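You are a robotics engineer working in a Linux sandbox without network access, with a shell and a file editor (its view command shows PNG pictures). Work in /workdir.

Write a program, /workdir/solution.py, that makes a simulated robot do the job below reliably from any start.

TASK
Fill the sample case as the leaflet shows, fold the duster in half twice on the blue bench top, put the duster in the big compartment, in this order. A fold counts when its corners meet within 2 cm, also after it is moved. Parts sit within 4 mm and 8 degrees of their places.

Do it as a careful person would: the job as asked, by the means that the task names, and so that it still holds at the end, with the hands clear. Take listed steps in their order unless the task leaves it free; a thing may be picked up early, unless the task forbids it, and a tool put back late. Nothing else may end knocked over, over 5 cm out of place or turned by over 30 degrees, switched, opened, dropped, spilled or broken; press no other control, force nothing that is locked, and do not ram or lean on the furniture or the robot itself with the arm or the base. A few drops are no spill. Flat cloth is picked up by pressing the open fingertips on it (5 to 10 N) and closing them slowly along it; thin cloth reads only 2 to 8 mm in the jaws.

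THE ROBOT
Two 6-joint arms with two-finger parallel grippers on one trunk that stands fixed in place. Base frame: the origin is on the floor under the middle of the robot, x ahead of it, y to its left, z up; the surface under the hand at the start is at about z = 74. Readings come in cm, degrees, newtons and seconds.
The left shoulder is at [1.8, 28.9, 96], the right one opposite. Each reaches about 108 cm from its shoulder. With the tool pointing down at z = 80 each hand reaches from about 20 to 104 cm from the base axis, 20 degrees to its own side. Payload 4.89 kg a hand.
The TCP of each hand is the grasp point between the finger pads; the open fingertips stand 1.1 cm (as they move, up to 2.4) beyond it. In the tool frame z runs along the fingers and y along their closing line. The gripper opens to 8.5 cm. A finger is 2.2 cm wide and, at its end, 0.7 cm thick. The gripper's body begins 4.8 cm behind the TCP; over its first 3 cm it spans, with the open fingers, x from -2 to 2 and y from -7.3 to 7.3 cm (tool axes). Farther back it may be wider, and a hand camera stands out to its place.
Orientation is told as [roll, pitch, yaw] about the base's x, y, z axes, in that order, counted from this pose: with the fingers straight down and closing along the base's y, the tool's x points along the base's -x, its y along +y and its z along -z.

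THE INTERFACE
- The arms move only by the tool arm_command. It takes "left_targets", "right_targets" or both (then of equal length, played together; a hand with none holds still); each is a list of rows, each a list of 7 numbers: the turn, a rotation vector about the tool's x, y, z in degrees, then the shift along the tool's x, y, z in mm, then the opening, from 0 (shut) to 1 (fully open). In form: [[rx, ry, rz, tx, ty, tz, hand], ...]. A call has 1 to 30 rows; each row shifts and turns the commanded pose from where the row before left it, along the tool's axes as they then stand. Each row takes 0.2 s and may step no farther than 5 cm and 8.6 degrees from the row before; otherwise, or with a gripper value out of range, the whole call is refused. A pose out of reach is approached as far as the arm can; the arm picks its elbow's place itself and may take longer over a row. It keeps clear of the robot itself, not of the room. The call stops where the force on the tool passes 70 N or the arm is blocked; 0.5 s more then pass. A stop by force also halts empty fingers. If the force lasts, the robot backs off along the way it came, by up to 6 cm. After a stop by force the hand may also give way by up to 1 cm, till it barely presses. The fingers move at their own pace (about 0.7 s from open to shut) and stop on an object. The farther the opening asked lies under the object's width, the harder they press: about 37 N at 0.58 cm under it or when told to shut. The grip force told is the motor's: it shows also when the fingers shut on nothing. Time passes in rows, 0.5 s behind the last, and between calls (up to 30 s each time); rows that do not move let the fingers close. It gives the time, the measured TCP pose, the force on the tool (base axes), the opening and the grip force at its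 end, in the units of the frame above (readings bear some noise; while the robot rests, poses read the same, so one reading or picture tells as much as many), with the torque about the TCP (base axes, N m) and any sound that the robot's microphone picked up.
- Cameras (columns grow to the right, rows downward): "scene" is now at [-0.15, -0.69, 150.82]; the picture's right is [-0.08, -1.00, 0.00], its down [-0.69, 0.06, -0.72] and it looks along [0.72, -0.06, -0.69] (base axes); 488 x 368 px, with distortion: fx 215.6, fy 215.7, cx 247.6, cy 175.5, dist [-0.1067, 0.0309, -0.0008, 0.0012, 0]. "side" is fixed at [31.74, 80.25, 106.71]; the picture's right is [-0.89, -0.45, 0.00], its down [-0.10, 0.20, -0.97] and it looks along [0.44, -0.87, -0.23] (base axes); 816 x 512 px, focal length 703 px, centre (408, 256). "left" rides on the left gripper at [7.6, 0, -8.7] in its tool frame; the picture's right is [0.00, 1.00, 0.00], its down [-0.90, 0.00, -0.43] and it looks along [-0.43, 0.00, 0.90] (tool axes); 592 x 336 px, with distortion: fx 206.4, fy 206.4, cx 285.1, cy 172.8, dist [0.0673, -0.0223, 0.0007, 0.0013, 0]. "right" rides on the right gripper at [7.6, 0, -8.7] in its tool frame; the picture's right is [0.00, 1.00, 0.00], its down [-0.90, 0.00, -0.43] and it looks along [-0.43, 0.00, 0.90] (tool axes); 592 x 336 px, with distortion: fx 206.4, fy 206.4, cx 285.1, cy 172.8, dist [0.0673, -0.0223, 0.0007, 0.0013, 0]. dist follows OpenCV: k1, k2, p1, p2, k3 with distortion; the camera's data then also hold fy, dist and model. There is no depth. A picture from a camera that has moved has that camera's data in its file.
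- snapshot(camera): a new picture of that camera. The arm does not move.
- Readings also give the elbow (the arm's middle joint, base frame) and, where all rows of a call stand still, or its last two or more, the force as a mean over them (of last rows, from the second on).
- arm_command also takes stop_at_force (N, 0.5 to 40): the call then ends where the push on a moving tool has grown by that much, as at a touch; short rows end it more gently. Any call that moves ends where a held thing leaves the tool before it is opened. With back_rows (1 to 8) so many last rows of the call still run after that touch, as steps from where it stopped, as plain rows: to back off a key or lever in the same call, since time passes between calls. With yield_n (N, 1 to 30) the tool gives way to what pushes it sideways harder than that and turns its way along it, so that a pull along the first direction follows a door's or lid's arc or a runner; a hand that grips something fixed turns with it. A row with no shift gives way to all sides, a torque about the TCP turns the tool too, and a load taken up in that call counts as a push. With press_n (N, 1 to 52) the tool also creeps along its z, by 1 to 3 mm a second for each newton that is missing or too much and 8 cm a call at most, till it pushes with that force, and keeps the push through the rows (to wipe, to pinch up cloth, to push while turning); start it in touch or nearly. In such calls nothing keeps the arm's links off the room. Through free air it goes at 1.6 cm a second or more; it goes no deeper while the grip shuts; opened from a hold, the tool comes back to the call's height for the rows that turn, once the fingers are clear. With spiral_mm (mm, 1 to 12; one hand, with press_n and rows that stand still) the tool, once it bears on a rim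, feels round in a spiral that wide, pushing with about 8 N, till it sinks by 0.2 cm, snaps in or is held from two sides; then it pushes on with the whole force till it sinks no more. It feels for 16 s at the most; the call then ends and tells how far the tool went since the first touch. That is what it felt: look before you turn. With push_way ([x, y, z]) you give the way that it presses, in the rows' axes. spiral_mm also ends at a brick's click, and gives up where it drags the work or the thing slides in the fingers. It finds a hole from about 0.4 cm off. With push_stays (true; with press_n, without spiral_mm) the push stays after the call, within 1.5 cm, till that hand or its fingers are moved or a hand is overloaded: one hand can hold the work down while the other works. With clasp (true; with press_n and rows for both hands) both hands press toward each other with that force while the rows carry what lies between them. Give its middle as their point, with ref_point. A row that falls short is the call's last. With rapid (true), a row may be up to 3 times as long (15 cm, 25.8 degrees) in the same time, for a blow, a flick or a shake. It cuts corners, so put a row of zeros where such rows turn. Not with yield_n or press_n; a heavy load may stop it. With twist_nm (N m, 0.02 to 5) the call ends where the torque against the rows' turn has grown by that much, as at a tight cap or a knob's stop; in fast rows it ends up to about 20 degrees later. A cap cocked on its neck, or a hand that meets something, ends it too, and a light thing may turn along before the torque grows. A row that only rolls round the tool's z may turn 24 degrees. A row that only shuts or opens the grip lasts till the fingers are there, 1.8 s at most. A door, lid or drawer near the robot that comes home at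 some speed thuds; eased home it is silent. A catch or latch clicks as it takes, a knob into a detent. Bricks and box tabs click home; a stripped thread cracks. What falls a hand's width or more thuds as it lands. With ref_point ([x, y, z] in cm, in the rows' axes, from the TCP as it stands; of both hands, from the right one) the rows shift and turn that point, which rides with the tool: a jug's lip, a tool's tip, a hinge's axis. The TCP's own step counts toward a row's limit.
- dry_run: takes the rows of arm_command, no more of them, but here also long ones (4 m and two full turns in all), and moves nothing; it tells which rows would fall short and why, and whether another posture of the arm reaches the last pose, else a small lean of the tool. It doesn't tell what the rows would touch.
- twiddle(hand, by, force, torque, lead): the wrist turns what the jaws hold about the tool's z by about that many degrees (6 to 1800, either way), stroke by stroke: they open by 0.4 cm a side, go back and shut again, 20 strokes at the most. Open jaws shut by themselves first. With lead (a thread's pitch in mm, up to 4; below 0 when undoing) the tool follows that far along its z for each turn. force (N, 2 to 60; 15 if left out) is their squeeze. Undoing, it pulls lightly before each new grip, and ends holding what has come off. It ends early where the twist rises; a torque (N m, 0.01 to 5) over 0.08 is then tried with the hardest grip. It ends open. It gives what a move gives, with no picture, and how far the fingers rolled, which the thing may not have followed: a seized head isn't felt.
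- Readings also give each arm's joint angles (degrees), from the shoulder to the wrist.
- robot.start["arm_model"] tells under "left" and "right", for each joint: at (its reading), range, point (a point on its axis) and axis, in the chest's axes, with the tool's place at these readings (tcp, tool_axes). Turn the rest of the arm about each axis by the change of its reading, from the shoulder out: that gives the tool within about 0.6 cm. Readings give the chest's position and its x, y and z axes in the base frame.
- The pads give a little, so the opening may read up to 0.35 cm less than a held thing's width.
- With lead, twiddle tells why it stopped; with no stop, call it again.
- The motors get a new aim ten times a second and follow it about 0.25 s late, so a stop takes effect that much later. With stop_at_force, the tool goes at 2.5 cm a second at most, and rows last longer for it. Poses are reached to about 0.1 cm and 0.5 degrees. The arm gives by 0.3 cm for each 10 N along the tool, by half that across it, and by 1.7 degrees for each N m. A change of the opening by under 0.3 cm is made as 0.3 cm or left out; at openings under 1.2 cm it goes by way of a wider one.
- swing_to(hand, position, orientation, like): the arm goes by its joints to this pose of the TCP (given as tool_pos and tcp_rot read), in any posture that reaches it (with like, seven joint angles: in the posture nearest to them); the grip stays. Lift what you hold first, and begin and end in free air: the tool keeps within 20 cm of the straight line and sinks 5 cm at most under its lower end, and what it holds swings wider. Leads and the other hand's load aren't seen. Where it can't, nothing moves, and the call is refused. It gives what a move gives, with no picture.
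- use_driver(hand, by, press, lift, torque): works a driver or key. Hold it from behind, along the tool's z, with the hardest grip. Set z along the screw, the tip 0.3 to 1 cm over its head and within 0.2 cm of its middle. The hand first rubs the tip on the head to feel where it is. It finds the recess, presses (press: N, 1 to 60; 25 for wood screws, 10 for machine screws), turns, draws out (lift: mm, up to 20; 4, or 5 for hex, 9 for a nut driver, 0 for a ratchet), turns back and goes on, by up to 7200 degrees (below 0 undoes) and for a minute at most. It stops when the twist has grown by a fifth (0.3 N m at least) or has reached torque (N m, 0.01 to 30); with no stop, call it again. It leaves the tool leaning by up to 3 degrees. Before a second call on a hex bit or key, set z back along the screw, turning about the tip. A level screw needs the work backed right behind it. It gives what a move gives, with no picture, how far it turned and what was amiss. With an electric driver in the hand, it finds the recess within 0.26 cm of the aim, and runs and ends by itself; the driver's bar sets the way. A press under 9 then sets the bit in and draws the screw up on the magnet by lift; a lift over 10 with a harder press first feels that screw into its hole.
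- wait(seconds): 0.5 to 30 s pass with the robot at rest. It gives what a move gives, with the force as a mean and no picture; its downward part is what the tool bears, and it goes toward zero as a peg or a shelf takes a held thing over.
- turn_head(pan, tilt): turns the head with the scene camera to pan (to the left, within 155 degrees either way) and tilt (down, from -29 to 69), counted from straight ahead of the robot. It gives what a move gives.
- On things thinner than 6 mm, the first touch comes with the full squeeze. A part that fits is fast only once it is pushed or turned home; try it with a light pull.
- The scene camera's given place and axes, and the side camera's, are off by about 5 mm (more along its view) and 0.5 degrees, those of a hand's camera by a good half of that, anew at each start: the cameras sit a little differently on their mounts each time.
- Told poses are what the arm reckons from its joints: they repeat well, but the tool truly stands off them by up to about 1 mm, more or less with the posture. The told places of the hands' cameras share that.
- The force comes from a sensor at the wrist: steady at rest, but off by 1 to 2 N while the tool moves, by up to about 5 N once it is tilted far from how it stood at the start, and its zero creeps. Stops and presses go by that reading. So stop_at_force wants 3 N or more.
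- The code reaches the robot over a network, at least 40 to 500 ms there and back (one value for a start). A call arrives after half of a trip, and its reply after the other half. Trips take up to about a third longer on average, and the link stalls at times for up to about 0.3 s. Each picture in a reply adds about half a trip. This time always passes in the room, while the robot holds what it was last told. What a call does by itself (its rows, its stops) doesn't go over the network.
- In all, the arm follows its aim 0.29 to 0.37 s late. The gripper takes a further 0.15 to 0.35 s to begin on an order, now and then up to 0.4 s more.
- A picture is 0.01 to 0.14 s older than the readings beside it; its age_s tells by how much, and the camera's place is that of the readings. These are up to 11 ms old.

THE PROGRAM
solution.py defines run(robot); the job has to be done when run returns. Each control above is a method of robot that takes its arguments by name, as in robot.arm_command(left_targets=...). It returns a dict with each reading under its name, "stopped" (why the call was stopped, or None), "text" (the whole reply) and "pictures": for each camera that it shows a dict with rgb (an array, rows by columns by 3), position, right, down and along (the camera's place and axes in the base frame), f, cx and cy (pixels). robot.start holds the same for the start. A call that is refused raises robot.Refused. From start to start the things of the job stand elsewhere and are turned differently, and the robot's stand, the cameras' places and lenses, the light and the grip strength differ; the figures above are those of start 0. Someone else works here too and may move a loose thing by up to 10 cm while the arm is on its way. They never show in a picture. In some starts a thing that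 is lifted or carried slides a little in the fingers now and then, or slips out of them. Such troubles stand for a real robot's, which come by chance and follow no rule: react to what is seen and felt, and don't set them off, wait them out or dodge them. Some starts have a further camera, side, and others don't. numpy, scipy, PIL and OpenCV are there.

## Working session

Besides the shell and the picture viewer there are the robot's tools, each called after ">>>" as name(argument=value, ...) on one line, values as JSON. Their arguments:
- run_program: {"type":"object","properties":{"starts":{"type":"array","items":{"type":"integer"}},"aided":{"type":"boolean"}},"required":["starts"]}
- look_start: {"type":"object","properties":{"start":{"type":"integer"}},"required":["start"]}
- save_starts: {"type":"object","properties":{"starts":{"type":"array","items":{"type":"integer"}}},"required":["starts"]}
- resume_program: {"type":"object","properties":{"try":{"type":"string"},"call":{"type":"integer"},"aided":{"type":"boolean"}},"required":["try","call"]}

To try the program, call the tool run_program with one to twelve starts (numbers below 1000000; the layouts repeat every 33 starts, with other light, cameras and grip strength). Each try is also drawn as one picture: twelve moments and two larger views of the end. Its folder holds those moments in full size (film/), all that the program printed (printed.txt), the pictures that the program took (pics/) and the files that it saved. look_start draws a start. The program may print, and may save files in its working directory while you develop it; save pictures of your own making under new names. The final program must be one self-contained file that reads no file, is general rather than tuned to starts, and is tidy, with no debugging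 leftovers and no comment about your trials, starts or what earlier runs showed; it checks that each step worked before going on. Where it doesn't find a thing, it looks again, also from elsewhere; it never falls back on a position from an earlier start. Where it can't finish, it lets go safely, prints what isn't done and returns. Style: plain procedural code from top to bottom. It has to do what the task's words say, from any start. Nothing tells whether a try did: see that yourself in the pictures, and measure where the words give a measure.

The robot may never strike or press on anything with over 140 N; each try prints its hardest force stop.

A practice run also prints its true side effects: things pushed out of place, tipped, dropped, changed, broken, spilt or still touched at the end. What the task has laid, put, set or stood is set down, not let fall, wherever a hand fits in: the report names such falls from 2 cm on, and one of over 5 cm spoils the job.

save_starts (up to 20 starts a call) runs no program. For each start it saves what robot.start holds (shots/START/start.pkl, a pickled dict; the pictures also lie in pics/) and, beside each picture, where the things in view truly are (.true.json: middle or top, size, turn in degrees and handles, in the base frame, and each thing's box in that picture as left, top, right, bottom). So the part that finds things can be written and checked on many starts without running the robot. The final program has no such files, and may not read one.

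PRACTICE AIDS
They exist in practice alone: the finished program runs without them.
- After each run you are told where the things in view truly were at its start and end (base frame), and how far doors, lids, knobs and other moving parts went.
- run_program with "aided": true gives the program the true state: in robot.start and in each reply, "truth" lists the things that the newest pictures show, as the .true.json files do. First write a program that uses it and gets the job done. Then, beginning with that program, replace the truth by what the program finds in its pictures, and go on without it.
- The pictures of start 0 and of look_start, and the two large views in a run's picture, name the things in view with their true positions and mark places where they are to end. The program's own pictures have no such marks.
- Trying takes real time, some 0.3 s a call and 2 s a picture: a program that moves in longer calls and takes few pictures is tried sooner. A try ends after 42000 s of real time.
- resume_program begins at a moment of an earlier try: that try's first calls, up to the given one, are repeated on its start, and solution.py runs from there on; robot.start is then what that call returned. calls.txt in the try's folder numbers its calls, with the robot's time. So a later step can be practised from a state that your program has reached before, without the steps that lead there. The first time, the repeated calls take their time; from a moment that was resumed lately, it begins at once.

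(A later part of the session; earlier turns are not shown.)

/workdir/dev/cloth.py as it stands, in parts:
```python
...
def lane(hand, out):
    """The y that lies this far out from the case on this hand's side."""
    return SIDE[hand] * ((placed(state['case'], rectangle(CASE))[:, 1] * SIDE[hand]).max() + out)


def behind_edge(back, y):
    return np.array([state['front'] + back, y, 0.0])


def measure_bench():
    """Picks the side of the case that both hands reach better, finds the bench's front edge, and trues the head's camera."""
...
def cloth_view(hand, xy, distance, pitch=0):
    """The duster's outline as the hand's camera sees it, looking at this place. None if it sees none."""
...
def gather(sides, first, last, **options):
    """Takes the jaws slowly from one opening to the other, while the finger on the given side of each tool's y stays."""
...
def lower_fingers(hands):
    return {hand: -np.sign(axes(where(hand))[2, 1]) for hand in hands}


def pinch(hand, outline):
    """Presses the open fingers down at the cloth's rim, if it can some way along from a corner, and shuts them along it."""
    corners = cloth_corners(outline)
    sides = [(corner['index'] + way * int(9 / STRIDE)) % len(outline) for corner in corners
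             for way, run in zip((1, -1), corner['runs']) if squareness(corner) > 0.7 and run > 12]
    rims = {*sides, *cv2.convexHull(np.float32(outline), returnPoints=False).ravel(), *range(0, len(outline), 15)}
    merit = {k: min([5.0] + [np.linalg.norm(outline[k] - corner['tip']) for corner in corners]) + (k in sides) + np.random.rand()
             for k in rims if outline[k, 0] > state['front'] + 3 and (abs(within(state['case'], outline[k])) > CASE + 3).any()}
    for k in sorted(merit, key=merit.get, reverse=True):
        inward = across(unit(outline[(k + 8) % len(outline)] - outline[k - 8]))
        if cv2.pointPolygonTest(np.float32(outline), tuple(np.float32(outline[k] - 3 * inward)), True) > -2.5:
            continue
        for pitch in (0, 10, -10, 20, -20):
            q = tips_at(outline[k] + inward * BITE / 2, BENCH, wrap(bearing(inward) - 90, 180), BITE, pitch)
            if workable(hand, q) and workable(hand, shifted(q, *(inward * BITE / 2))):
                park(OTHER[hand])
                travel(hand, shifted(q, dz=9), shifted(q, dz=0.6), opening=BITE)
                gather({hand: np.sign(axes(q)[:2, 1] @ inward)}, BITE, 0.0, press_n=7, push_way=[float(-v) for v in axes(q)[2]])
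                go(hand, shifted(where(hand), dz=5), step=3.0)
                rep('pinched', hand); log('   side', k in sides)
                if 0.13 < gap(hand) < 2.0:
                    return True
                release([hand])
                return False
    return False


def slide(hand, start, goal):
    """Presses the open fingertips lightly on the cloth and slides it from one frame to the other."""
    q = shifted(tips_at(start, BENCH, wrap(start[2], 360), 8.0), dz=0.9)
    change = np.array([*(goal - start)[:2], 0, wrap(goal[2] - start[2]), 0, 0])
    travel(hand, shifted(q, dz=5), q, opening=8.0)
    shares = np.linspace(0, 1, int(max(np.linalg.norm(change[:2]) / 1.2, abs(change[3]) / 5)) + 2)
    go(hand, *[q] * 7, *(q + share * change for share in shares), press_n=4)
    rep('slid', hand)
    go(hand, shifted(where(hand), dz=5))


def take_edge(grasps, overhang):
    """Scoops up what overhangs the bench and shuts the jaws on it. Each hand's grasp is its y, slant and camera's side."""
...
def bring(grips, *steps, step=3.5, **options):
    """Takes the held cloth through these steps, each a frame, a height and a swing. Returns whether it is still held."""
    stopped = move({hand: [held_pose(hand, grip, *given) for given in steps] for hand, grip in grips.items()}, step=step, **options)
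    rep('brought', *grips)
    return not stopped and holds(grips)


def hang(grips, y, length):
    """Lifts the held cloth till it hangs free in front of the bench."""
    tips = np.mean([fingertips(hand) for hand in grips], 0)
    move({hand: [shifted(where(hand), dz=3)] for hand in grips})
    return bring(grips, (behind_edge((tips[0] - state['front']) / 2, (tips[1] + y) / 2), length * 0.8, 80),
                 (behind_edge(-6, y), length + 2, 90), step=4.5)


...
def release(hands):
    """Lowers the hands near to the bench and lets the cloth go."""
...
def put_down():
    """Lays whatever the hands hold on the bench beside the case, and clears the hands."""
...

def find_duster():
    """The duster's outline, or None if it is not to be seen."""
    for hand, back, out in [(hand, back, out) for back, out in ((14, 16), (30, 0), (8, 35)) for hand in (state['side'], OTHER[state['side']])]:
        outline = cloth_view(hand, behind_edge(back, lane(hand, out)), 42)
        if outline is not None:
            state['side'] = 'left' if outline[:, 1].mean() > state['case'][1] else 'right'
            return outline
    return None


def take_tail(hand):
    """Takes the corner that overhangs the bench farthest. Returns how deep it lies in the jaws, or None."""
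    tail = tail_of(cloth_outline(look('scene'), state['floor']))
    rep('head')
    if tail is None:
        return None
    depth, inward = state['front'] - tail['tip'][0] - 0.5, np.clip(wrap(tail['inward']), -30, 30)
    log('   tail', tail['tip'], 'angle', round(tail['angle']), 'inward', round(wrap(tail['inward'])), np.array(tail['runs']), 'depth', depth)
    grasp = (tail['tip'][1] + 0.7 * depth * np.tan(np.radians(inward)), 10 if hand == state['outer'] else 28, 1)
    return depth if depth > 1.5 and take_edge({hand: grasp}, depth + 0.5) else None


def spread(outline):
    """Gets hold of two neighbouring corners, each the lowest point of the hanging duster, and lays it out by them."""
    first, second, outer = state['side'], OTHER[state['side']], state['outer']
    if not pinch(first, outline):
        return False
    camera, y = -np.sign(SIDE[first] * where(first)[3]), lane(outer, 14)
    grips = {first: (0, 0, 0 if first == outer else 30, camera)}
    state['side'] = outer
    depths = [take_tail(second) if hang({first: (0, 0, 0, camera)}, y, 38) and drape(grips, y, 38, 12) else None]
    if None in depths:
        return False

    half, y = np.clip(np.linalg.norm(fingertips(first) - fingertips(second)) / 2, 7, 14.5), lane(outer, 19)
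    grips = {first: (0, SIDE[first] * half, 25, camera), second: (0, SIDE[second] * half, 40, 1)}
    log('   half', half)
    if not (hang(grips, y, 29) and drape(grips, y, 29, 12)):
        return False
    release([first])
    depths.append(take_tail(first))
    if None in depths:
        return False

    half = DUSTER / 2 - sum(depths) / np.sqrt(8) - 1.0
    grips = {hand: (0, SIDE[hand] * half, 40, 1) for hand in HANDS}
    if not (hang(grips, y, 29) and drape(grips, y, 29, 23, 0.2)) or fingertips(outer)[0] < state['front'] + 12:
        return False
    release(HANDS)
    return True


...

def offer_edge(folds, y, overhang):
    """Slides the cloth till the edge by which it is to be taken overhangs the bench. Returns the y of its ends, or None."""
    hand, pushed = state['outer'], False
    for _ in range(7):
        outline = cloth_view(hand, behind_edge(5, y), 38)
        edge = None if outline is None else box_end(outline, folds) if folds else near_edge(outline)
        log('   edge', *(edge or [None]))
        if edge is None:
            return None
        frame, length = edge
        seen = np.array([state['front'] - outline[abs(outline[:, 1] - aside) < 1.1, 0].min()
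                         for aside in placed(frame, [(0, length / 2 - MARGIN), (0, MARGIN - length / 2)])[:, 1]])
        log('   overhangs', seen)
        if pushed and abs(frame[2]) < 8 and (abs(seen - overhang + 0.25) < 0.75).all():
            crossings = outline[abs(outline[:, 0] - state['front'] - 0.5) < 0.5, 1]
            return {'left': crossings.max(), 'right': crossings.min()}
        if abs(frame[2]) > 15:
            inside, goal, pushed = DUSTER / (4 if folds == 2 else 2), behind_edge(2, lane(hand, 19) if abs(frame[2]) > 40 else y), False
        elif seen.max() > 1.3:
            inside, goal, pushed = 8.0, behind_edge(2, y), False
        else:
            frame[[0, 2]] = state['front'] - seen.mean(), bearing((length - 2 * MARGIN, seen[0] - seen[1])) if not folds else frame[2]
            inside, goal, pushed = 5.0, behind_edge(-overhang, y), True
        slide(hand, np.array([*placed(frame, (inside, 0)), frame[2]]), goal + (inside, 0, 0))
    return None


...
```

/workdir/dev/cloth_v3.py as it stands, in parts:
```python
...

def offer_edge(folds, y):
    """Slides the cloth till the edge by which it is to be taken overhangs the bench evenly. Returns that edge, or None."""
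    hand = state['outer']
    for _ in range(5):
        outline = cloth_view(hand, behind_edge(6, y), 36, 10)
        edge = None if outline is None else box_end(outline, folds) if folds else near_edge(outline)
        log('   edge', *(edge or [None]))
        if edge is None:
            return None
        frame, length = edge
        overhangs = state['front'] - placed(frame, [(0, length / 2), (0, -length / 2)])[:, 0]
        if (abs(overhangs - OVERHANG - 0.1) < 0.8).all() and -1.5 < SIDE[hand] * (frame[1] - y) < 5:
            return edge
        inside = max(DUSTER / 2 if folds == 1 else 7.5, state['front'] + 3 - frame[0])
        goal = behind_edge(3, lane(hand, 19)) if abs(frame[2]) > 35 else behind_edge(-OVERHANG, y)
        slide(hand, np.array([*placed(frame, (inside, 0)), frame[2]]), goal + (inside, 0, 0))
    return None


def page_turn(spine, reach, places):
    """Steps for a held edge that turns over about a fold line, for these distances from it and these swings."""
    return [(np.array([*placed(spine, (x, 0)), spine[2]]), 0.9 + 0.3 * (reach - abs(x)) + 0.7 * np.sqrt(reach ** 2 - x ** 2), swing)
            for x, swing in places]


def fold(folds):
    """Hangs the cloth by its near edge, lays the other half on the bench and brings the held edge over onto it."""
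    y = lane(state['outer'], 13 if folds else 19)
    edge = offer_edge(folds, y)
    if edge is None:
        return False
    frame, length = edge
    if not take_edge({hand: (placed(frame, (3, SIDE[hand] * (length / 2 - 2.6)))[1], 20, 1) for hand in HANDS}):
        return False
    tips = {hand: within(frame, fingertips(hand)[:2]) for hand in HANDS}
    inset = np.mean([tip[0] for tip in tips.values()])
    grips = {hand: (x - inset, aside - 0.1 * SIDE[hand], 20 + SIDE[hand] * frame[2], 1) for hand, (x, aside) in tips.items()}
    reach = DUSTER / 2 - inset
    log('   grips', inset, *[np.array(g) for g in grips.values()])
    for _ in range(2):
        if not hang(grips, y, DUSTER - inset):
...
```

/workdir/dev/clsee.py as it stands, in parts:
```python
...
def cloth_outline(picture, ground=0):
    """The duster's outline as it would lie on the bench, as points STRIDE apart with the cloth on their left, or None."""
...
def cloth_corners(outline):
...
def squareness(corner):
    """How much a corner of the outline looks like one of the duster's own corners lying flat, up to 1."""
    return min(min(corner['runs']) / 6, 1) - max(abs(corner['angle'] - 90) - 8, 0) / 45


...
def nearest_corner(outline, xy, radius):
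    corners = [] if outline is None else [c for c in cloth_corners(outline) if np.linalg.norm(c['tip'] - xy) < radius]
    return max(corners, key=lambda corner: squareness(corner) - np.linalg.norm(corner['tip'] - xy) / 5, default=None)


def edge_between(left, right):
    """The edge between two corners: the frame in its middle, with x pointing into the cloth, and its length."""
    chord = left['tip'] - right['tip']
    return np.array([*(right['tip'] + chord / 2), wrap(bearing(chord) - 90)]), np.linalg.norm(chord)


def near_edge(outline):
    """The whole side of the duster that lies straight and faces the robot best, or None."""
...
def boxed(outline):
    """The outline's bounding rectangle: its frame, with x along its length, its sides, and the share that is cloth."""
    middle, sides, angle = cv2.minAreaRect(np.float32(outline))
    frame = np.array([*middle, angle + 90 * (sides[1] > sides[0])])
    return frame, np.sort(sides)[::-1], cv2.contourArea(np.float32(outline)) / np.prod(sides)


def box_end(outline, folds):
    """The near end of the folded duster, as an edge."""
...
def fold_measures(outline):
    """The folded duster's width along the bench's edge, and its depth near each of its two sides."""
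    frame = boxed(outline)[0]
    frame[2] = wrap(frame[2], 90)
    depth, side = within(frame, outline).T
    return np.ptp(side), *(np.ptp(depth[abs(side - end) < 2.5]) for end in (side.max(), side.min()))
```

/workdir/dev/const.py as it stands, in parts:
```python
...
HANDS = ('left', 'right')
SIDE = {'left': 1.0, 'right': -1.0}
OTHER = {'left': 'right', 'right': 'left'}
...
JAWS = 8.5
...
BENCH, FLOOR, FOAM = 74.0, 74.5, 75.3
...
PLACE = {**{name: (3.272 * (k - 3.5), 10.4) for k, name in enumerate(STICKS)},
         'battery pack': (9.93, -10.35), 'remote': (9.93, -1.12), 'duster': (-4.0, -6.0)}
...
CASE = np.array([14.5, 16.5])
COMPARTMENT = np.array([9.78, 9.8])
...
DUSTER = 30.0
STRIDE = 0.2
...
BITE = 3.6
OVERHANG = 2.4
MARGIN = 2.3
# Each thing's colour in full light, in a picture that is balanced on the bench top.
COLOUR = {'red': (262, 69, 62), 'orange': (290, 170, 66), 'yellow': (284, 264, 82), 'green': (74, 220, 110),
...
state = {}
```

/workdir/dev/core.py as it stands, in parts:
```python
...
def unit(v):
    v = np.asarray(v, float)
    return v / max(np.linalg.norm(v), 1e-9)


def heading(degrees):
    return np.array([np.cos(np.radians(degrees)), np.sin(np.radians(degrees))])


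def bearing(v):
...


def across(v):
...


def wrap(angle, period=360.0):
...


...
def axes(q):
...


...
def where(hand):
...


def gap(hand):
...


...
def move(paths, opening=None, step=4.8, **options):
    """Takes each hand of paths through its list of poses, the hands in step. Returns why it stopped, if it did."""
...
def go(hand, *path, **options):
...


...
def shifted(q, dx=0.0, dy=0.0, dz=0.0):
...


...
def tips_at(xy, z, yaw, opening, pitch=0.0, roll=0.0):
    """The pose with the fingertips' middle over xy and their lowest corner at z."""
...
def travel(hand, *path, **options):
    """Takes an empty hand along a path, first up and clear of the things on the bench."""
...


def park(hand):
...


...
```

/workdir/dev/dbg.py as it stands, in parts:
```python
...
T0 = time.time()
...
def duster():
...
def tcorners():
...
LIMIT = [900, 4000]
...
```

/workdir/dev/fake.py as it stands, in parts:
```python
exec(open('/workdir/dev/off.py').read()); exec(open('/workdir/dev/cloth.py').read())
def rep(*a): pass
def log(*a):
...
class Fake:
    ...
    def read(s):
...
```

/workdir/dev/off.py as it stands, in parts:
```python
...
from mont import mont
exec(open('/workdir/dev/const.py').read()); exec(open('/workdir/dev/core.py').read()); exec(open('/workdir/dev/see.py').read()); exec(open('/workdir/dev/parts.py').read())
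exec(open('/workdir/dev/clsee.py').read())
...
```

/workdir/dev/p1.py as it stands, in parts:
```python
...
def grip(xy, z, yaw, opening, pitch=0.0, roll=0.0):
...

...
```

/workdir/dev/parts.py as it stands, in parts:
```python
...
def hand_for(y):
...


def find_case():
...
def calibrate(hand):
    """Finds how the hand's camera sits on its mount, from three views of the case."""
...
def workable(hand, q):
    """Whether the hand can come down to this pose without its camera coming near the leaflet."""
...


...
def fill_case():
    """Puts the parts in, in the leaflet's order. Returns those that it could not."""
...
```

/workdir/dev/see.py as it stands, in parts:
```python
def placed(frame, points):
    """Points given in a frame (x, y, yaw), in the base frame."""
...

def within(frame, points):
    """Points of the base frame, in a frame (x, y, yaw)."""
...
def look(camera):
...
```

```bash
cd /workdir && cp dev/cloth.py dev/cloth_v4.py && python3 - <<'EOF'
import re
s=open('dev/cloth.py').read()
a=s.index('def offer_edge'); 
new='''def offer_edge(folds, y):
    """Slides the cloth till the edge by which it is to be taken overhangs the bench. Returns the y of its ends, or None."""
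    hand, pushed = state['outer'], False
    for attempt in range(8):
        outline = cloth_view(hand, behind_edge(5, y), 38)
        edge = None if outline is None else box_end(outline, folds) if folds else near_edge(outline)
        log('   edge', *(edge or [None]))
        if edge is None:
            return None
        frame, length = edge
        seen = np.array([state['front'] - outline[abs(outline[:, 1] - aside) < 1.1, 0].min(initial=frame[0] + DUSTER)
                         for aside in placed(frame, [(0, length / 2 - MARGIN), (0, MARGIN - length / 2)])[:, 1]])
        # What overhangs droops, and so looks shorter from above than it is.
        overhangs = seen + 0.45 * np.maximum(seen - 1.0, 0)
        log('   overhangs', seen)
        if pushed and abs(frame[2]) < 8 and abs(overhangs.mean() - OVERHANG + 0.2) < 0.4 + 0.05 * attempt and seen.min() > 1.2:
            crossings = outline[abs(outline[:, 0] - state['front'] - 0.5) < 0.5, 1]
            return {'left': crossings.max(), 'right': crossings.min()}
        if abs(frame[2]) > 15:
            inside, goal, pushed = DUSTER / (4 if folds == 2 else 2), behind_edge(2, lane(hand, 19) if abs(frame[2]) > 40 else y), False
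        elif seen.max() > 1.3 and not pushed:
            inside, goal = 8.0, behind_edge(2, y)
        else:
            frame[0] = state['front'] - overhangs.mean()
            if pushed or not folds:
                frame[2] = bearing((length - 2 * MARGIN, seen[0] - seen[1]))
            inside, goal, pushed = 5.0, behind_edge(-OVERHANG, y), True
        slide(hand, np.array([*placed(frame, (inside, 0)), frame[2]]), goal + (inside, 0, 0))
    return None


def take_near_edge(folds, y):
    """Takes the cloth by both ends of its near edge. Returns the grips, or None."""
    ends = offer_edge(folds, y)
    if ends is None or not take_edge({hand: (ends[hand] - MARGIN * SIDE[hand], 20, 1) for hand in HANDS}, OVERHANG):
        return None
    return {hand: (0, SIDE[hand] * ((ends['left'] - ends['right']) / 2 - MARGIN), 20, 1) for hand in HANDS}


def along(frame, *steps):
    """Steps for the held cloth, each given as a distance along the frame's x, a height and a swing."""
    return [(np.array([*placed(frame, (x, 0)), frame[2]]), height, swing) for x, height, swing in steps]


def land(grips, frame, inset, sideways=False):
    """Sets the held edge down so that it comes to lie along this frame's y, and draws the fingers out from under it."""
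    if sideways:
        if not bring(grips, *along(frame, (inset + 3.5, 5.0, 55), (inset + 1, 2.5, 45), (inset, 1.2, 42)), step=1.2):
            return False
        gather(lower_fingers(HANDS), 0.0, 3.0)
        rep('opened', *HANDS)
        move({hand: [shifted(where(hand), *(heading(frame[2] + 90) * SIDE[hand] * (MARGIN + 2.3)), 0.5)] for hand in HANDS}, step=0.8)
        rep('released', *HANDS)
        return True
    if not bring(grips, *along(frame, (inset + 3.2, 4.5, 60), (inset + 0.8, 2.3, 60)), step=1.2):
        return False
    gather(lower_fingers(HANDS), 0.0, 3.0)
    rep('opened', *HANDS)
    move({hand: [shifted(where(hand), *(-4.0 * heading(frame[2])), 0.8)] for hand in HANDS}, step=0.8)
    rep('released', *HANDS)
    return True


def fold(folds):
    """Hangs the cloth by its near edge, lays the other half on the bench and brings the held edge over onto it."""
    y = lane(state['outer'], 12 if folds else 19)
    grips = take_near_edge(folds, y)
    if grips is None:
        return False
    half = grips['left'][1] + MARGIN
    for _ in range(2):
        if not (hang(grips, y, DUSTER - INSET) and bring(grips, *along(behind_edge(0, y), (-7, 17, 90), (24, 11, 90)), step=3.0)
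                and bring(grips, *along(behind_edge(0, y), (19, 11, 88), (14, 10.5, 80), (11.5, 9.5, 72)), step=2.0)):
            return False
        below = [nearest_corner(cloth_outline(look(hand)), placed(behind_edge(2.5, y), (0, SIDE[hand] * half)), 6) for hand in HANDS]
        rep('below')
        log('   below', *[c and (np.round(c['tip'], 1).tolist(), round(c['angle']), round(squareness(c), 2)) for c in below])
        if all(corner is not None and abs(corner['angle'] - 90) < 25 for corner in below) and abs(edge_between(*below)[1] - 2 * half) < 2.5:
            frame = edge_between(*below)[0]
            # The deeper the cloth lies in the jaws, the farther its other edge has been drawn onto the bench.
            deeper = 0.0 if folds else np.clip((frame[0] - state['front'] - 3.7) / 2, -0.8, 0.5)
            log('   insets', np.array([placed(frame, grip[:2])[0] - state['front'] - 0.3 for grip in grips.values()]), INSET + deeper)
            return land(grips, frame, INSET + deeper, not folds and VARIANT['sideways'])
    return False


def stow():
    """Takes the folded duster by its loose edges and lays it in the big compartment, the far side first."""
    y = lane(state['outer'], 12)
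    grips = take_near_edge(2, y)
    if grips is None:
        return False
    reach, turn = DUSTER / 2 - 0.3 - INSET, wrap(state['case'][2], 90)
    near = np.array([*(placed(state['case'], PLACE['duster']) - heading(turn) * (reach + INSET) / 2), turn])
    log('   stow', placed(state['case'], PLACE['duster']), turn)
    return (bring(grips, *along(behind_edge(0, y), (1, 8, 45), (5, reach + 6, 70)), *along(near, (reach, reach + 6, 70)))
            and bring(grips, *along(near, (reach + 0.5, reach + 1, 70), (INSET + reach / 2, reach / 2 + 0.5, 62)), step=1.5)
            and land(grips, near, INSET))
'''
s=s[:a]+new
a=s.index('def pinch'); b=s.index('def slide')
s=s[:a]+'''def pinch(outline):
    """Presses the open fingers down at the cloth's rim, if it can some way along from a corner, and shuts them along it.

    Returns the hand that holds the cloth, or None.
    """
    corners = cloth_corners(outline)
    sides = [(corner['index'] + way * int(9 / STRIDE)) % len(outline) for corner in corners
             for way, run in zip((1, -1), corner['runs']) if squareness(corner) > 0.7 and run > 12]
    rims = {*sides, *cv2.convexHull(np.float32(outline), returnPoints=False).ravel(), *range(0, len(outline), 15)}
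    on_bench = (outline[:, 0] > state['front'] + 3) & (abs(within(state['case'], outline)) > CASE + 3).any(1)
    in_case = (abs(within(state['case'], outline) - PLACE['duster']) < COMPARTMENT - 1.0).all(1)
    merit = {k: min([5.0] + [np.linalg.norm(outline[k] - corner['tip']) for corner in corners]) + (k in sides) + np.random.rand()
             for k in rims if on_bench[k] or in_case[k]}
    for hand, k in [(hand, k) for hand in (state['side'], OTHER[state['side']]) for k in sorted(merit, key=merit.get, reverse=True)]:
        inward = across(unit(outline[(k + 8) % len(outline)] - outline[k - 8]))
        if cv2.pointPolygonTest(np.float32(outline), tuple(np.float32(outline[k] - 3 * inward)), True) > -2.5:
            continue
        for pitch in (0, 10, -10, 20, -20):
            q = tips_at(outline[k] + inward * BITE / 2, FOAM if in_case[k] else BENCH, wrap(bearing(inward) - 90, 180), BITE, pitch)
            if workable(hand, q) and workable(hand, shifted(q, *(inward * BITE / 2))):
                park(OTHER[hand])
                travel(hand, shifted(q, dz=9), shifted(q, dz=0.6), opening=BITE)
                gather({hand: np.sign(axes(q)[:2, 1] @ inward)}, BITE, 0.0, press_n=7, push_way=[float(-v) for v in axes(q)[2]])
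                go(hand, shifted(where(hand), dz=5), step=3.0)
                rep('pinched', hand)
                log('   side', k in sides)
                if 0.13 < gap(hand) < 2.0:
                    return hand
                release([hand])
                return None
    return None


'''+s[b:]
s=s.replace('''    first, second, outer = state['side'], OTHER[state['side']], state['outer']
    if not pinch(first, outline):
        return False
''','''    first = pinch(outline)
    if first is None:
        return False
    second, outer = OTHER[first], state['outer']
''')
open('dev/cloth.py','w').write(s)
s=open('dev/const.py').read()
s=s.replace('OVERHANG = 2.4\n','OVERHANG = 2.5\nINSET = 1.8\n')
s=s.replace("# Each thing's colour","# The robot's time, in seconds, after which nothing is begun anew.\nPATIENCE = 1800.0\n# Each thing's colour")
open('dev/const.py','w').write(s)
EOF
cat > dev/main.py <<'EOF'


# ---------------------------------------------------------------- the job

def shaped(outline, folds, slack):
    """Whether the outline is that of the duster lying flat, or neatly folded this many times."""
    _, sides, share = boxed(outline)
    fit(outline, folds)
    if not folds:
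        return share * np.prod(sides) > 540 and near_edge(outline) is not None
    width, *depths = fold_measures(outline)
    return abs(sides - (DUSTER / folds, DUSTER / 2)).max() < 0.9 + slack and share > 0.9 - slack / 10


def stowed(outline, slack):
    """Whether the outline is that of the folded duster, lying in the big compartment."""
    fit(outline, 3)
    inside = abs(within(state['case'], outline) - PLACE['duster']) < COMPARTMENT + 0.5
    return inside.all() and abs(boxed(outline)[1] - DUSTER / 2).max() < 2.8 + slack


def fold_and_stow():
    """Spreads the duster, folds it twice and stows it, beginning anew where it looks wrong. Returns how many steps stand."""
    done = tries = 0
    slack = 0.0
    while True:
        put_down()
        outline = find_duster(done == 3)
        log('== attempt', 0, min(done, 2))
        if outline is None:
            return 0
        if not (stowed(outline, slack) if done == 3 else shaped(outline, done, slack)) or tries > 1:
            slack += 0.15 * (done > 0)
            done, tries, step = 0, 0, 'spread'
        else:
            step = ('fold', 'fold', 'stow', None)[done]
        if step is None or state['now']['time_s'] > PATIENCE:
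            return done
        if step == 'spread':
            worked = spread(outline)
        else:
            worked = fold(done) if step == 'fold' else stow()
            done, tries = (done + 1, 0) if worked else (done, tries + 1)
        log('==', step, done, worked, state['now']['time_s'])


def run(robot):
    state.update(robot=robot, now=dict(robot.start), case=None, parts={}, seated=set(), hindered=set(), side='left',
                 opening={hand: JAWS for hand in HANDS},
                 error={camera: np.zeros(6) for camera in (*HANDS, 'scene')},
                 gain={camera: np.ones(3, np.float32) for camera in (*HANDS, 'scene')})
    if not find_case():
        print('Nothing is done: the sample case was not found.')
        return
    for hand in HANDS:
        calibrate(hand)
    missing = fill_case()
    log('left over', missing, state['now']['time_s'], int(time.time() - T0))
    measure_bench()
    log('zone', state['outer'], lane(state['outer'], 0), state['front'], VARIANT)
    done = fold_and_stow()
    put_down()
    undone = [f'the {name} is not in its pocket' for name in missing]
    undone += ['the duster is not folded twice'] * (done < 2) + ['the duster is not in its compartment'] * (done < 3)
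    print('Not done: ' + '; '.join(undone) + '.' if undone else 'Done.')
EOF
cat > dev/wrap.py <<'EOF'

VARIANT = {}
def fit(outline, folds):
    log('== box', folds, *boxed(outline))
    C = tcorners() if duster() else np.zeros((4, 3))
    if folds: log('== fit', np.array(fold_measures(outline)), np.array([np.linalg.norm((C[a] - C[b])[:2]) for a, b in ((0, 1), (2, 3), (1, 2), (3, 0), (0, 2), (1, 3))]), np.ptp(C[:, 2]))
_run = run
def run(robot):
    s = int(os.getcwd().split('start')[-1])
    VARIANT['sideways'] = s % 2
    LIMIT[:] = (1000, 6600)
    try:
        _run(robot)
    except OutOfTime:
        log('out of time')
EOF
python3 - <<'EOF'
s=open('/workdir/dev/cloth.py').read()
a=s.index('def find_duster'); b=s.index('def take_tail')
s=s[:a]+'''def find_duster(in_case=False):
    """The duster's outline, or None if it is not to be seen."""
    compartment = placed(state['case'], PLACE['duster'])
    views = [(hand, behind_edge(back, lane(hand, out)), 42) for back, out in ((14, 16), (30, 0), (8, 35))
             for hand in (state['side'], OTHER[state['side']])]
    for view in [(hand_for(compartment[1] + 8), compartment, 34)] * in_case + views:
        outline = cloth_view(*view)
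        if outline is not None:
            state['side'] = 'left' if outline[:, 1].mean() > state['case'][1] else 'right'
            return outline
    return None


'''+s[b:]
open('/workdir/dev/cloth.py','w').write(s)
EOF
cat > d.sh <<'EOF'
#!/bin/bash
cd /workdir; cat dev/const.py dev/core.py dev/see.py dev/parts.py dev/clsee.py dev/cloth.py dev/main.py dev/dbg.py dev/${1:-wrap}.py > solution.py; python3 -m py_compile solution.py && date
EOF
chmod +x d.sh; ./d.sh; cat dev/t23.py; cat dev/t14.py; cat dev/fake.py
```

```text
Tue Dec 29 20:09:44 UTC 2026
exec(open('/workdir/dev/fake.py').read())
import json
for s in range(33):
    t=json.load(open(glob.glob(f'/workdir/shots/{s}/pics/*scene.true.json')[0])); t=t if isinstance(t,list) else t.get('things',t)
    T={x['name']:x for x in t[::-1]}; c=T['sample case']
    f=setup('left',0,T['blue bench top']['top'][0]-36); state.update(case=np.array(c['centre'][:2]+[c['yaw']],float))
    if np.linalg.norm(placed(state['case'],PLACE['duster'])-T['big compartment']['top'][:2])>1: state['case'][2]+=180
    o=state['outer']='left' if lane('left', 0) < -lane('right', 4) else 'right'
    f.poly=[(o,rect(2,5,16.5,19)),(o,rect(-3.1,5,11.5,19))]; print(s,stow(),np.linalg.norm(placed(state['case'],PLACE['duster'])-T['big compartment']['top'][:2]).round(1),*[where(h)[3:].round() for h in HANDS]); put_down()
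exec(open('/workdir/dev/fake.py').read())
for cfg in (('left',21,58),('left',15,63),('right',15,58),('right',13,63),('right',-6,58),('left',-14,58)):
    f=setup(*cfg); o=state['outer']; print(cfg); T=lambda n,r:print(' ',n,r,round(f.t))
    f.poly=[('left',rect(18,8,32,22)),(o,wedge(-11,14)),(o,wedge(-8,14)),(o,wedge(-6,14)),(o,wedge(-3.7,14)),(o,wedge(-3.7,14)),
            (o,wedge(-9,19)),(o,wedge(-1,19)),(o,wedge(-3.7,19)),(o,wedge(-3.7,19)),(o,rect(-7,4,22,34)),(o,rect(-0.2,4,26.5,34))]
    T('spread',spread(find_duster())); put_down()
    f.poly=[(o,rect(1,4,29,34)),(o,rect(-2.5,4,26.5,34)),(o,rect(2,4,16,34))]; T('fold',fold(0))
    f.poly=[(o,rect(2,4,17,34)),(o,rect(3,11.5,33,26.5)),(o,rect(-2.9,5.5,26.5,20.5)),(o,rect(2,5.5,16,20.5))]; T('fold2',fold(1))
    f.poly=[(o,rect(2,5.5,17,20.5)),(o,rect(-3.1,5.5,11.5,20.5))]; T('stow',stow())
    put_down()
exec(open('/workdir/dev/off.py').read()); exec(open('/workdir/dev/cloth.py').read())
def rep(*a): pass
def log(*a):
    if a[0]=="   most": print("  most",a[1],end="")
VARIANT={'taut':1}
base=shot('006_start16',46)['pic']
def links(hand,q):
    R=axes(q); span,plane,pitch,bend,roll,_=posture(hand,q); n=np.append(across(heading(plane)),0); f=np.append(heading(plane),0); S=shoulder(hand); off=-SIDE[hand]
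    w3=q[:3]-24.2*R[:,2]; link=unit(np.cross(R[:,2],n)); w2=w3-10*link; w1=w2-13.4*off*n
    v=w1-S; a=np.arccos(v[2]/span)-np.arccos(np.clip((span**2+42.5**2-39.2**2)/(85*span),-1,1)); E=S+42.5*(np.sin(a)*f+[0,0,np.cos(a)])
    cam=q[:3]+R@CAMERA
    return {'upper':(S+13.8*off*n,E+13.8*off*n,6),'elbow':(E,E+13.8*off*n,6),'fore':(E,w1,4.5),'w1':(w1,w2,4.2),'w2':(w2-4*link,w3+4*link,4.2),'w3':(w3-3*R[:,2],q[:3]-10*R[:,2],4.0),'fing':(q[:3]-8*R[:,2],q[:3]+1*R[:,2],1.8),'cam':(cam-2*R[:,1],cam+2*R[:,1],2.2)}
def clear(qs):
    A,B=(links(h,qs[h]) for h in HANDS); best=(99,)
    for a,(p,q,r) in A.items():
        P=np.linspace(p,q,12)
        for b,(s,t,u) in B.items():
            d=np.linalg.norm(P[:,None]-np.linspace(s,t,12)[None],axis=-1).min()-r-u
            if d<best[0]: best=(round(d,1),a,b)
    return best
def bench_clear(hand,q):
    best=(99,)
    for a,(p,t,r) in links(hand,q).items():
        if a=='fing': continue
        for x in np.linspace(p,t,8):
            d=np.hypot(max(state['front']-x[0],0),max(x[2]-74,0))-r
            if (abs(within(state['case'],x[:2]))<CASE+r).all(): d=min(d,x[2]-76.7-r)
            if d<best[0]: best=(round(d,1),a)
    return best
class Fake:
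    def __init__(s):
        s.R={h:DOWN.copy() for h in HANDS}; s.p={h:np.array([55.,30*SIDE[h],104]) for h in HANDS}; s.g={h:8.5 for h in HANDS}; s.t=0; s.poly=None; s.n=0
    def read(s):
        o={'stopped':None,'time_s':s.t}
        for h in HANDS:
            o[h+'_tool_pos']=list(s.p[h]); o[h+'_tcp_rot']=list(Rotation.from_matrix(s.R[h]@DOWN).as_euler('xyz',degrees=True)); o[h+'_finger_gap']=max(s.g[h],0.25); o[h+'_wrist_force']=[0,0,0]
        return o
    def arm_command(s,**k):
        import inspect
        who='/'.join([f.function for f in inspect.stack(0)[2:7] if f.function not in('move','go','<module>','<lambda>')][::-1])
        s.n+=1; n=max(len(k.get(h+'_targets') or []) for h in HANDS); assert n<=30; bad={}; near=(99,); bn=(99,); J={}
        for i in range(n):
            for h in HANDS:
                if not k.get(h+'_targets'): continue
                r=np.array(k[h+'_targets'][i]); assert np.linalg.norm(r[:3])<=8.6 and np.linalg.norm(r[3:6])<=50 and 0<=r[6]<=1,r
                s.p[h]=s.p[h]+s.R[h]@r[3:6]/10; s.R[h]=s.R[h]@Rotation.from_rotvec(r[:3],degrees=True).as_matrix(); s.g[h]=r[6]*8.5
                q=pose_of(s.p[h],s.R[h]); *P,W=posture(h,q)
                if not(np.linalg.norm(np.maximum(W[[0,2]]-TRUNK,0))>7.15 and 15<P[0]<81.2 and P[2]<272 and 12<P[3]<168 and abs(P[4])<170): bad[h]=(q,np.array(P))
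                if h in J and abs(np.array(P[1:])-J[h]).max()>30: bad[h+' fast']=(q,np.array(P[1:])-J[h])
                J[h]=np.array(P[1:]); bn=min(bn,bench_clear(h,q))
            near=min(near,clear({h:pose_of(s.p[h],s.R[h]) for h in HANDS}))
        for h,b in bad.items(): print('   unreachable',who,h,*b)
        if near[0]<3: print('   arms near',who,near,len(s.poly),s.p['left'],s.p['right'])
        if bn[0]<1.2: print('   bench near',who,bn)
        for h in HANDS:
            if 'press_n' in k and k.get(h+'_targets'): s.p[h][2]-=0.5
        s.t+=0.2*n+0.9; return s.read()
    def snapshot(s,camera):
        pic={k:base[k] for k in ('f','fy','cx','cy','dist')}
        if camera=='scene':
            pic.update(position=np.array([0,0,151.]),right=np.array([0,-1.,0]),down=unit([-.69,0,-.72]),along=unit([.72,0,-.69]))
            side,P=s.poly[0]; tip=np.array([state['front']-3,lane(side,P[0][1]),74]); best=(99,)
            for h in HANDS:
                for a,(p,t,r) in links(h,pose_of(s.p[h],s.R[h])).items():
                    best=min(best,(round(np.linalg.norm(np.linspace(p,t,15)[:,None]-np.linspace(pic['position'],tip,60)[None],axis=-1).min()-r,1),h,a))
            if best[0]<6: print('   sight',best,len(s.poly))
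        else:
            R=s.R[camera]; pic.update(position=s.p[camera]+R@CAMERA,right=R@[0,1,0],down=R@unit([-.9,0,-.43]),along=R@unit([-.43,0,.9]))
        rgb=np.zeros((336,592,3),np.uint8); rgb[:]=(100,147,200)
        v,u=np.indices((336,592)); xy=unproject(pic,np.stack([u,v],-1),74.2).reshape(336,592,2)
        side,P=s.poly.pop(0) if len(s.poly)>1 else s.poly[0]; P=np.array([(state['front']+b,lane(side,o)) for b,o in P]); P=P[::int(np.sign(cv2.contourArea(np.float32(P),True)))]
        m=np.all([(xy-a)@across(b-a)>0 for a,b in zip(P,np.roll(P,-1,0))],0); rgb[m]=(240,215,80)
        s.t+=0.5; return {**s.read(),'pictures':{camera:{**pic,'rgb':rgb}}}
def setup(outer,margin,front):
    f=Fake(); state.update(robot=f,now=f.read(),error={h:np.zeros(6) for h in (*HANDS,'scene')},floor=0,gain={h:np.ones(3,np.float32) for h in (*HANDS,'scene')},opening={h:8.5 for h in HANDS},
        outer=outer,side='left',front=front,case=np.array([front+21,SIDE[outer]*(margin-14.5),90.]))
    return f
rect=lambda a,b,c,d:[(a,b),(c,b),(c,d),(a,d)]
wedge=lambda b,o:[(b,o),(b+10,o-10),(b+36,o),(b+10,o+10)]
```

```bash
cd /workdir && sed -i "s/VARIANT={'taut':1}/VARIANT={'sideways':0}/" dev/fake.py && sed -i 's/rect(-2.5,/rect(-1.9,/; s/rect(-2.9,/rect(-1.9,/; s/rect(-3.1,/rect(-1.9,/' dev/t14.py dev/t23.py && python3 dev/t14.py 2>&1 | cut -c1-200 | tail -40; python3 dev/t23.py 2>&1 | cut -c1-150
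```

```text
('left', 21, 58)
  most 33  most 30  most 29   bench near spread/release (np.float64(0.6), 'cam')
   bench near spread/release/jaws (np.float64(0.6), 'cam')
  spread True 84
  fold True 134
  fold2 True 197
  stow True 242
('left', 15, 63)
  most 28  most 28  most 28   bench near spread/release (np.float64(0.7), 'cam')
   bench near spread/release/jaws (np.float64(0.7), 'cam')
  spread True 81
  fold True 131
  fold2 True 194
  stow True 237
('right', 15, 58)
  most 28  most 33  most 33  spread True 80
  fold True 129
  fold2 True 193
  stow True 236
('right', 13, 63)
  most 25  most 28  most 28   bench near spread/release (np.float64(1.1), 'cam')
   bench near spread/release/jaws (np.float64(1.1), 'cam')
  spread True 81
  fold True 131
  fold2 True 194
  stow True 238
('right', -6, 58)
  most 34  most 33  most 33  spread True 81
  fold True 130
  fold2 True 192
  stow True 235
('left', -14, 58)
  most 34  most 33  most 33  spread True 84
  fold True 133
  fold2 True 195
   unreachable stow/bring left [ 89.78 -26.54  95.02 -93.56  19.17 -20.4 ] [ 88.58 -30.47 106.72  97.57  61.27]
   unreachable stow/bring left [ 86.12 -26.54  84.77 -96.26  32.8  -21.3 ] [ 81.57 -33.29 131.55  89.82  63.04]
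  stow True 238
0 True 0.1 [-110.   22.  -28.] [80. 33. 13.]
1 True 0.1 [-99.  27. -23.] [91. 30. 19.]
2 True 0.0 [-99.  27. -23.] [91. 30. 19.]
3 True 0.0 [-98.  28. -22.] [92. 30. 19.]
4 True 0.0 [-103.   26.  -25.] [87. 31. 17.]
5 True 0.1 [-91.  30. -19.] [99. 27. 23.]
6 True 0.0 [-103.   26.  -25.] [87. 31. 17.]
7 True 0.0 [-78.  34. -12.] [112.  21.  28.]
8 True 0.1 [-88.  31. -17.] [102.  26.  24.]
9 True 0.1 [-96.  28. -21.] [94. 29. 20.]
10 True 0.1 [-92.  30. -19.] [98. 28. 22.]
11 True 0.0 [-95.  29. -21.] [95. 29. 21.]
12 True 0.1 [-100.   27.  -23.] [90. 30. 18.]
13 True 0.1 [-94.  29. -20.] [96. 28. 21.]
14 True 0.0 [-96.  28. -21.] [94. 29. 20.]
15 True 0.0 [-91.  30. -19.] [99. 27. 23.]
16 True 0.0 [-98.  28. -22.] [92. 30. 19.]
17 True 0.0 [-92.  30. -19.] [98. 28. 22.]
18 True 0.0 [-98.  28. -22.] [92. 30. 19.]
19 True 0.1 [-93.  29. -20.] [97. 28. 22.]
20 True 0.0 [-94.  29. -20.] [96. 28. 21.]
21 True 0.1 [-105.   25.  -26.] [85. 32. 16.]
22 True 0.1 [-89.  31. -18.] [101.  26.  24.]
23 True 0.0 [-93.  29. -20.] [97. 28. 22.]
24 True 0.0 [-103.   26.  -25.] [87. 31. 17.]
25 True 0.0 [-100.   27.  -23.] [90. 30. 18.]
26 True 0.1 [-97.  28. -22.] [93. 29. 20.]
27 True 0.1 [-89.  31. -18.] [101.  26.  24.]
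28 True 0.1 [-94.  29. -20.] [96. 28. 21.]
29 True 0.1 [-98.  28. -22.] [92. 30. 19.]
30 True 0.0 [-97.  28. -22.] [93. 29. 20.]
31 True 0.1 [-112.   21.  -28.] [78. 34. 12.]
32 True 0.0 [-101.   26.  -24.] [89. 31. 18.]
```

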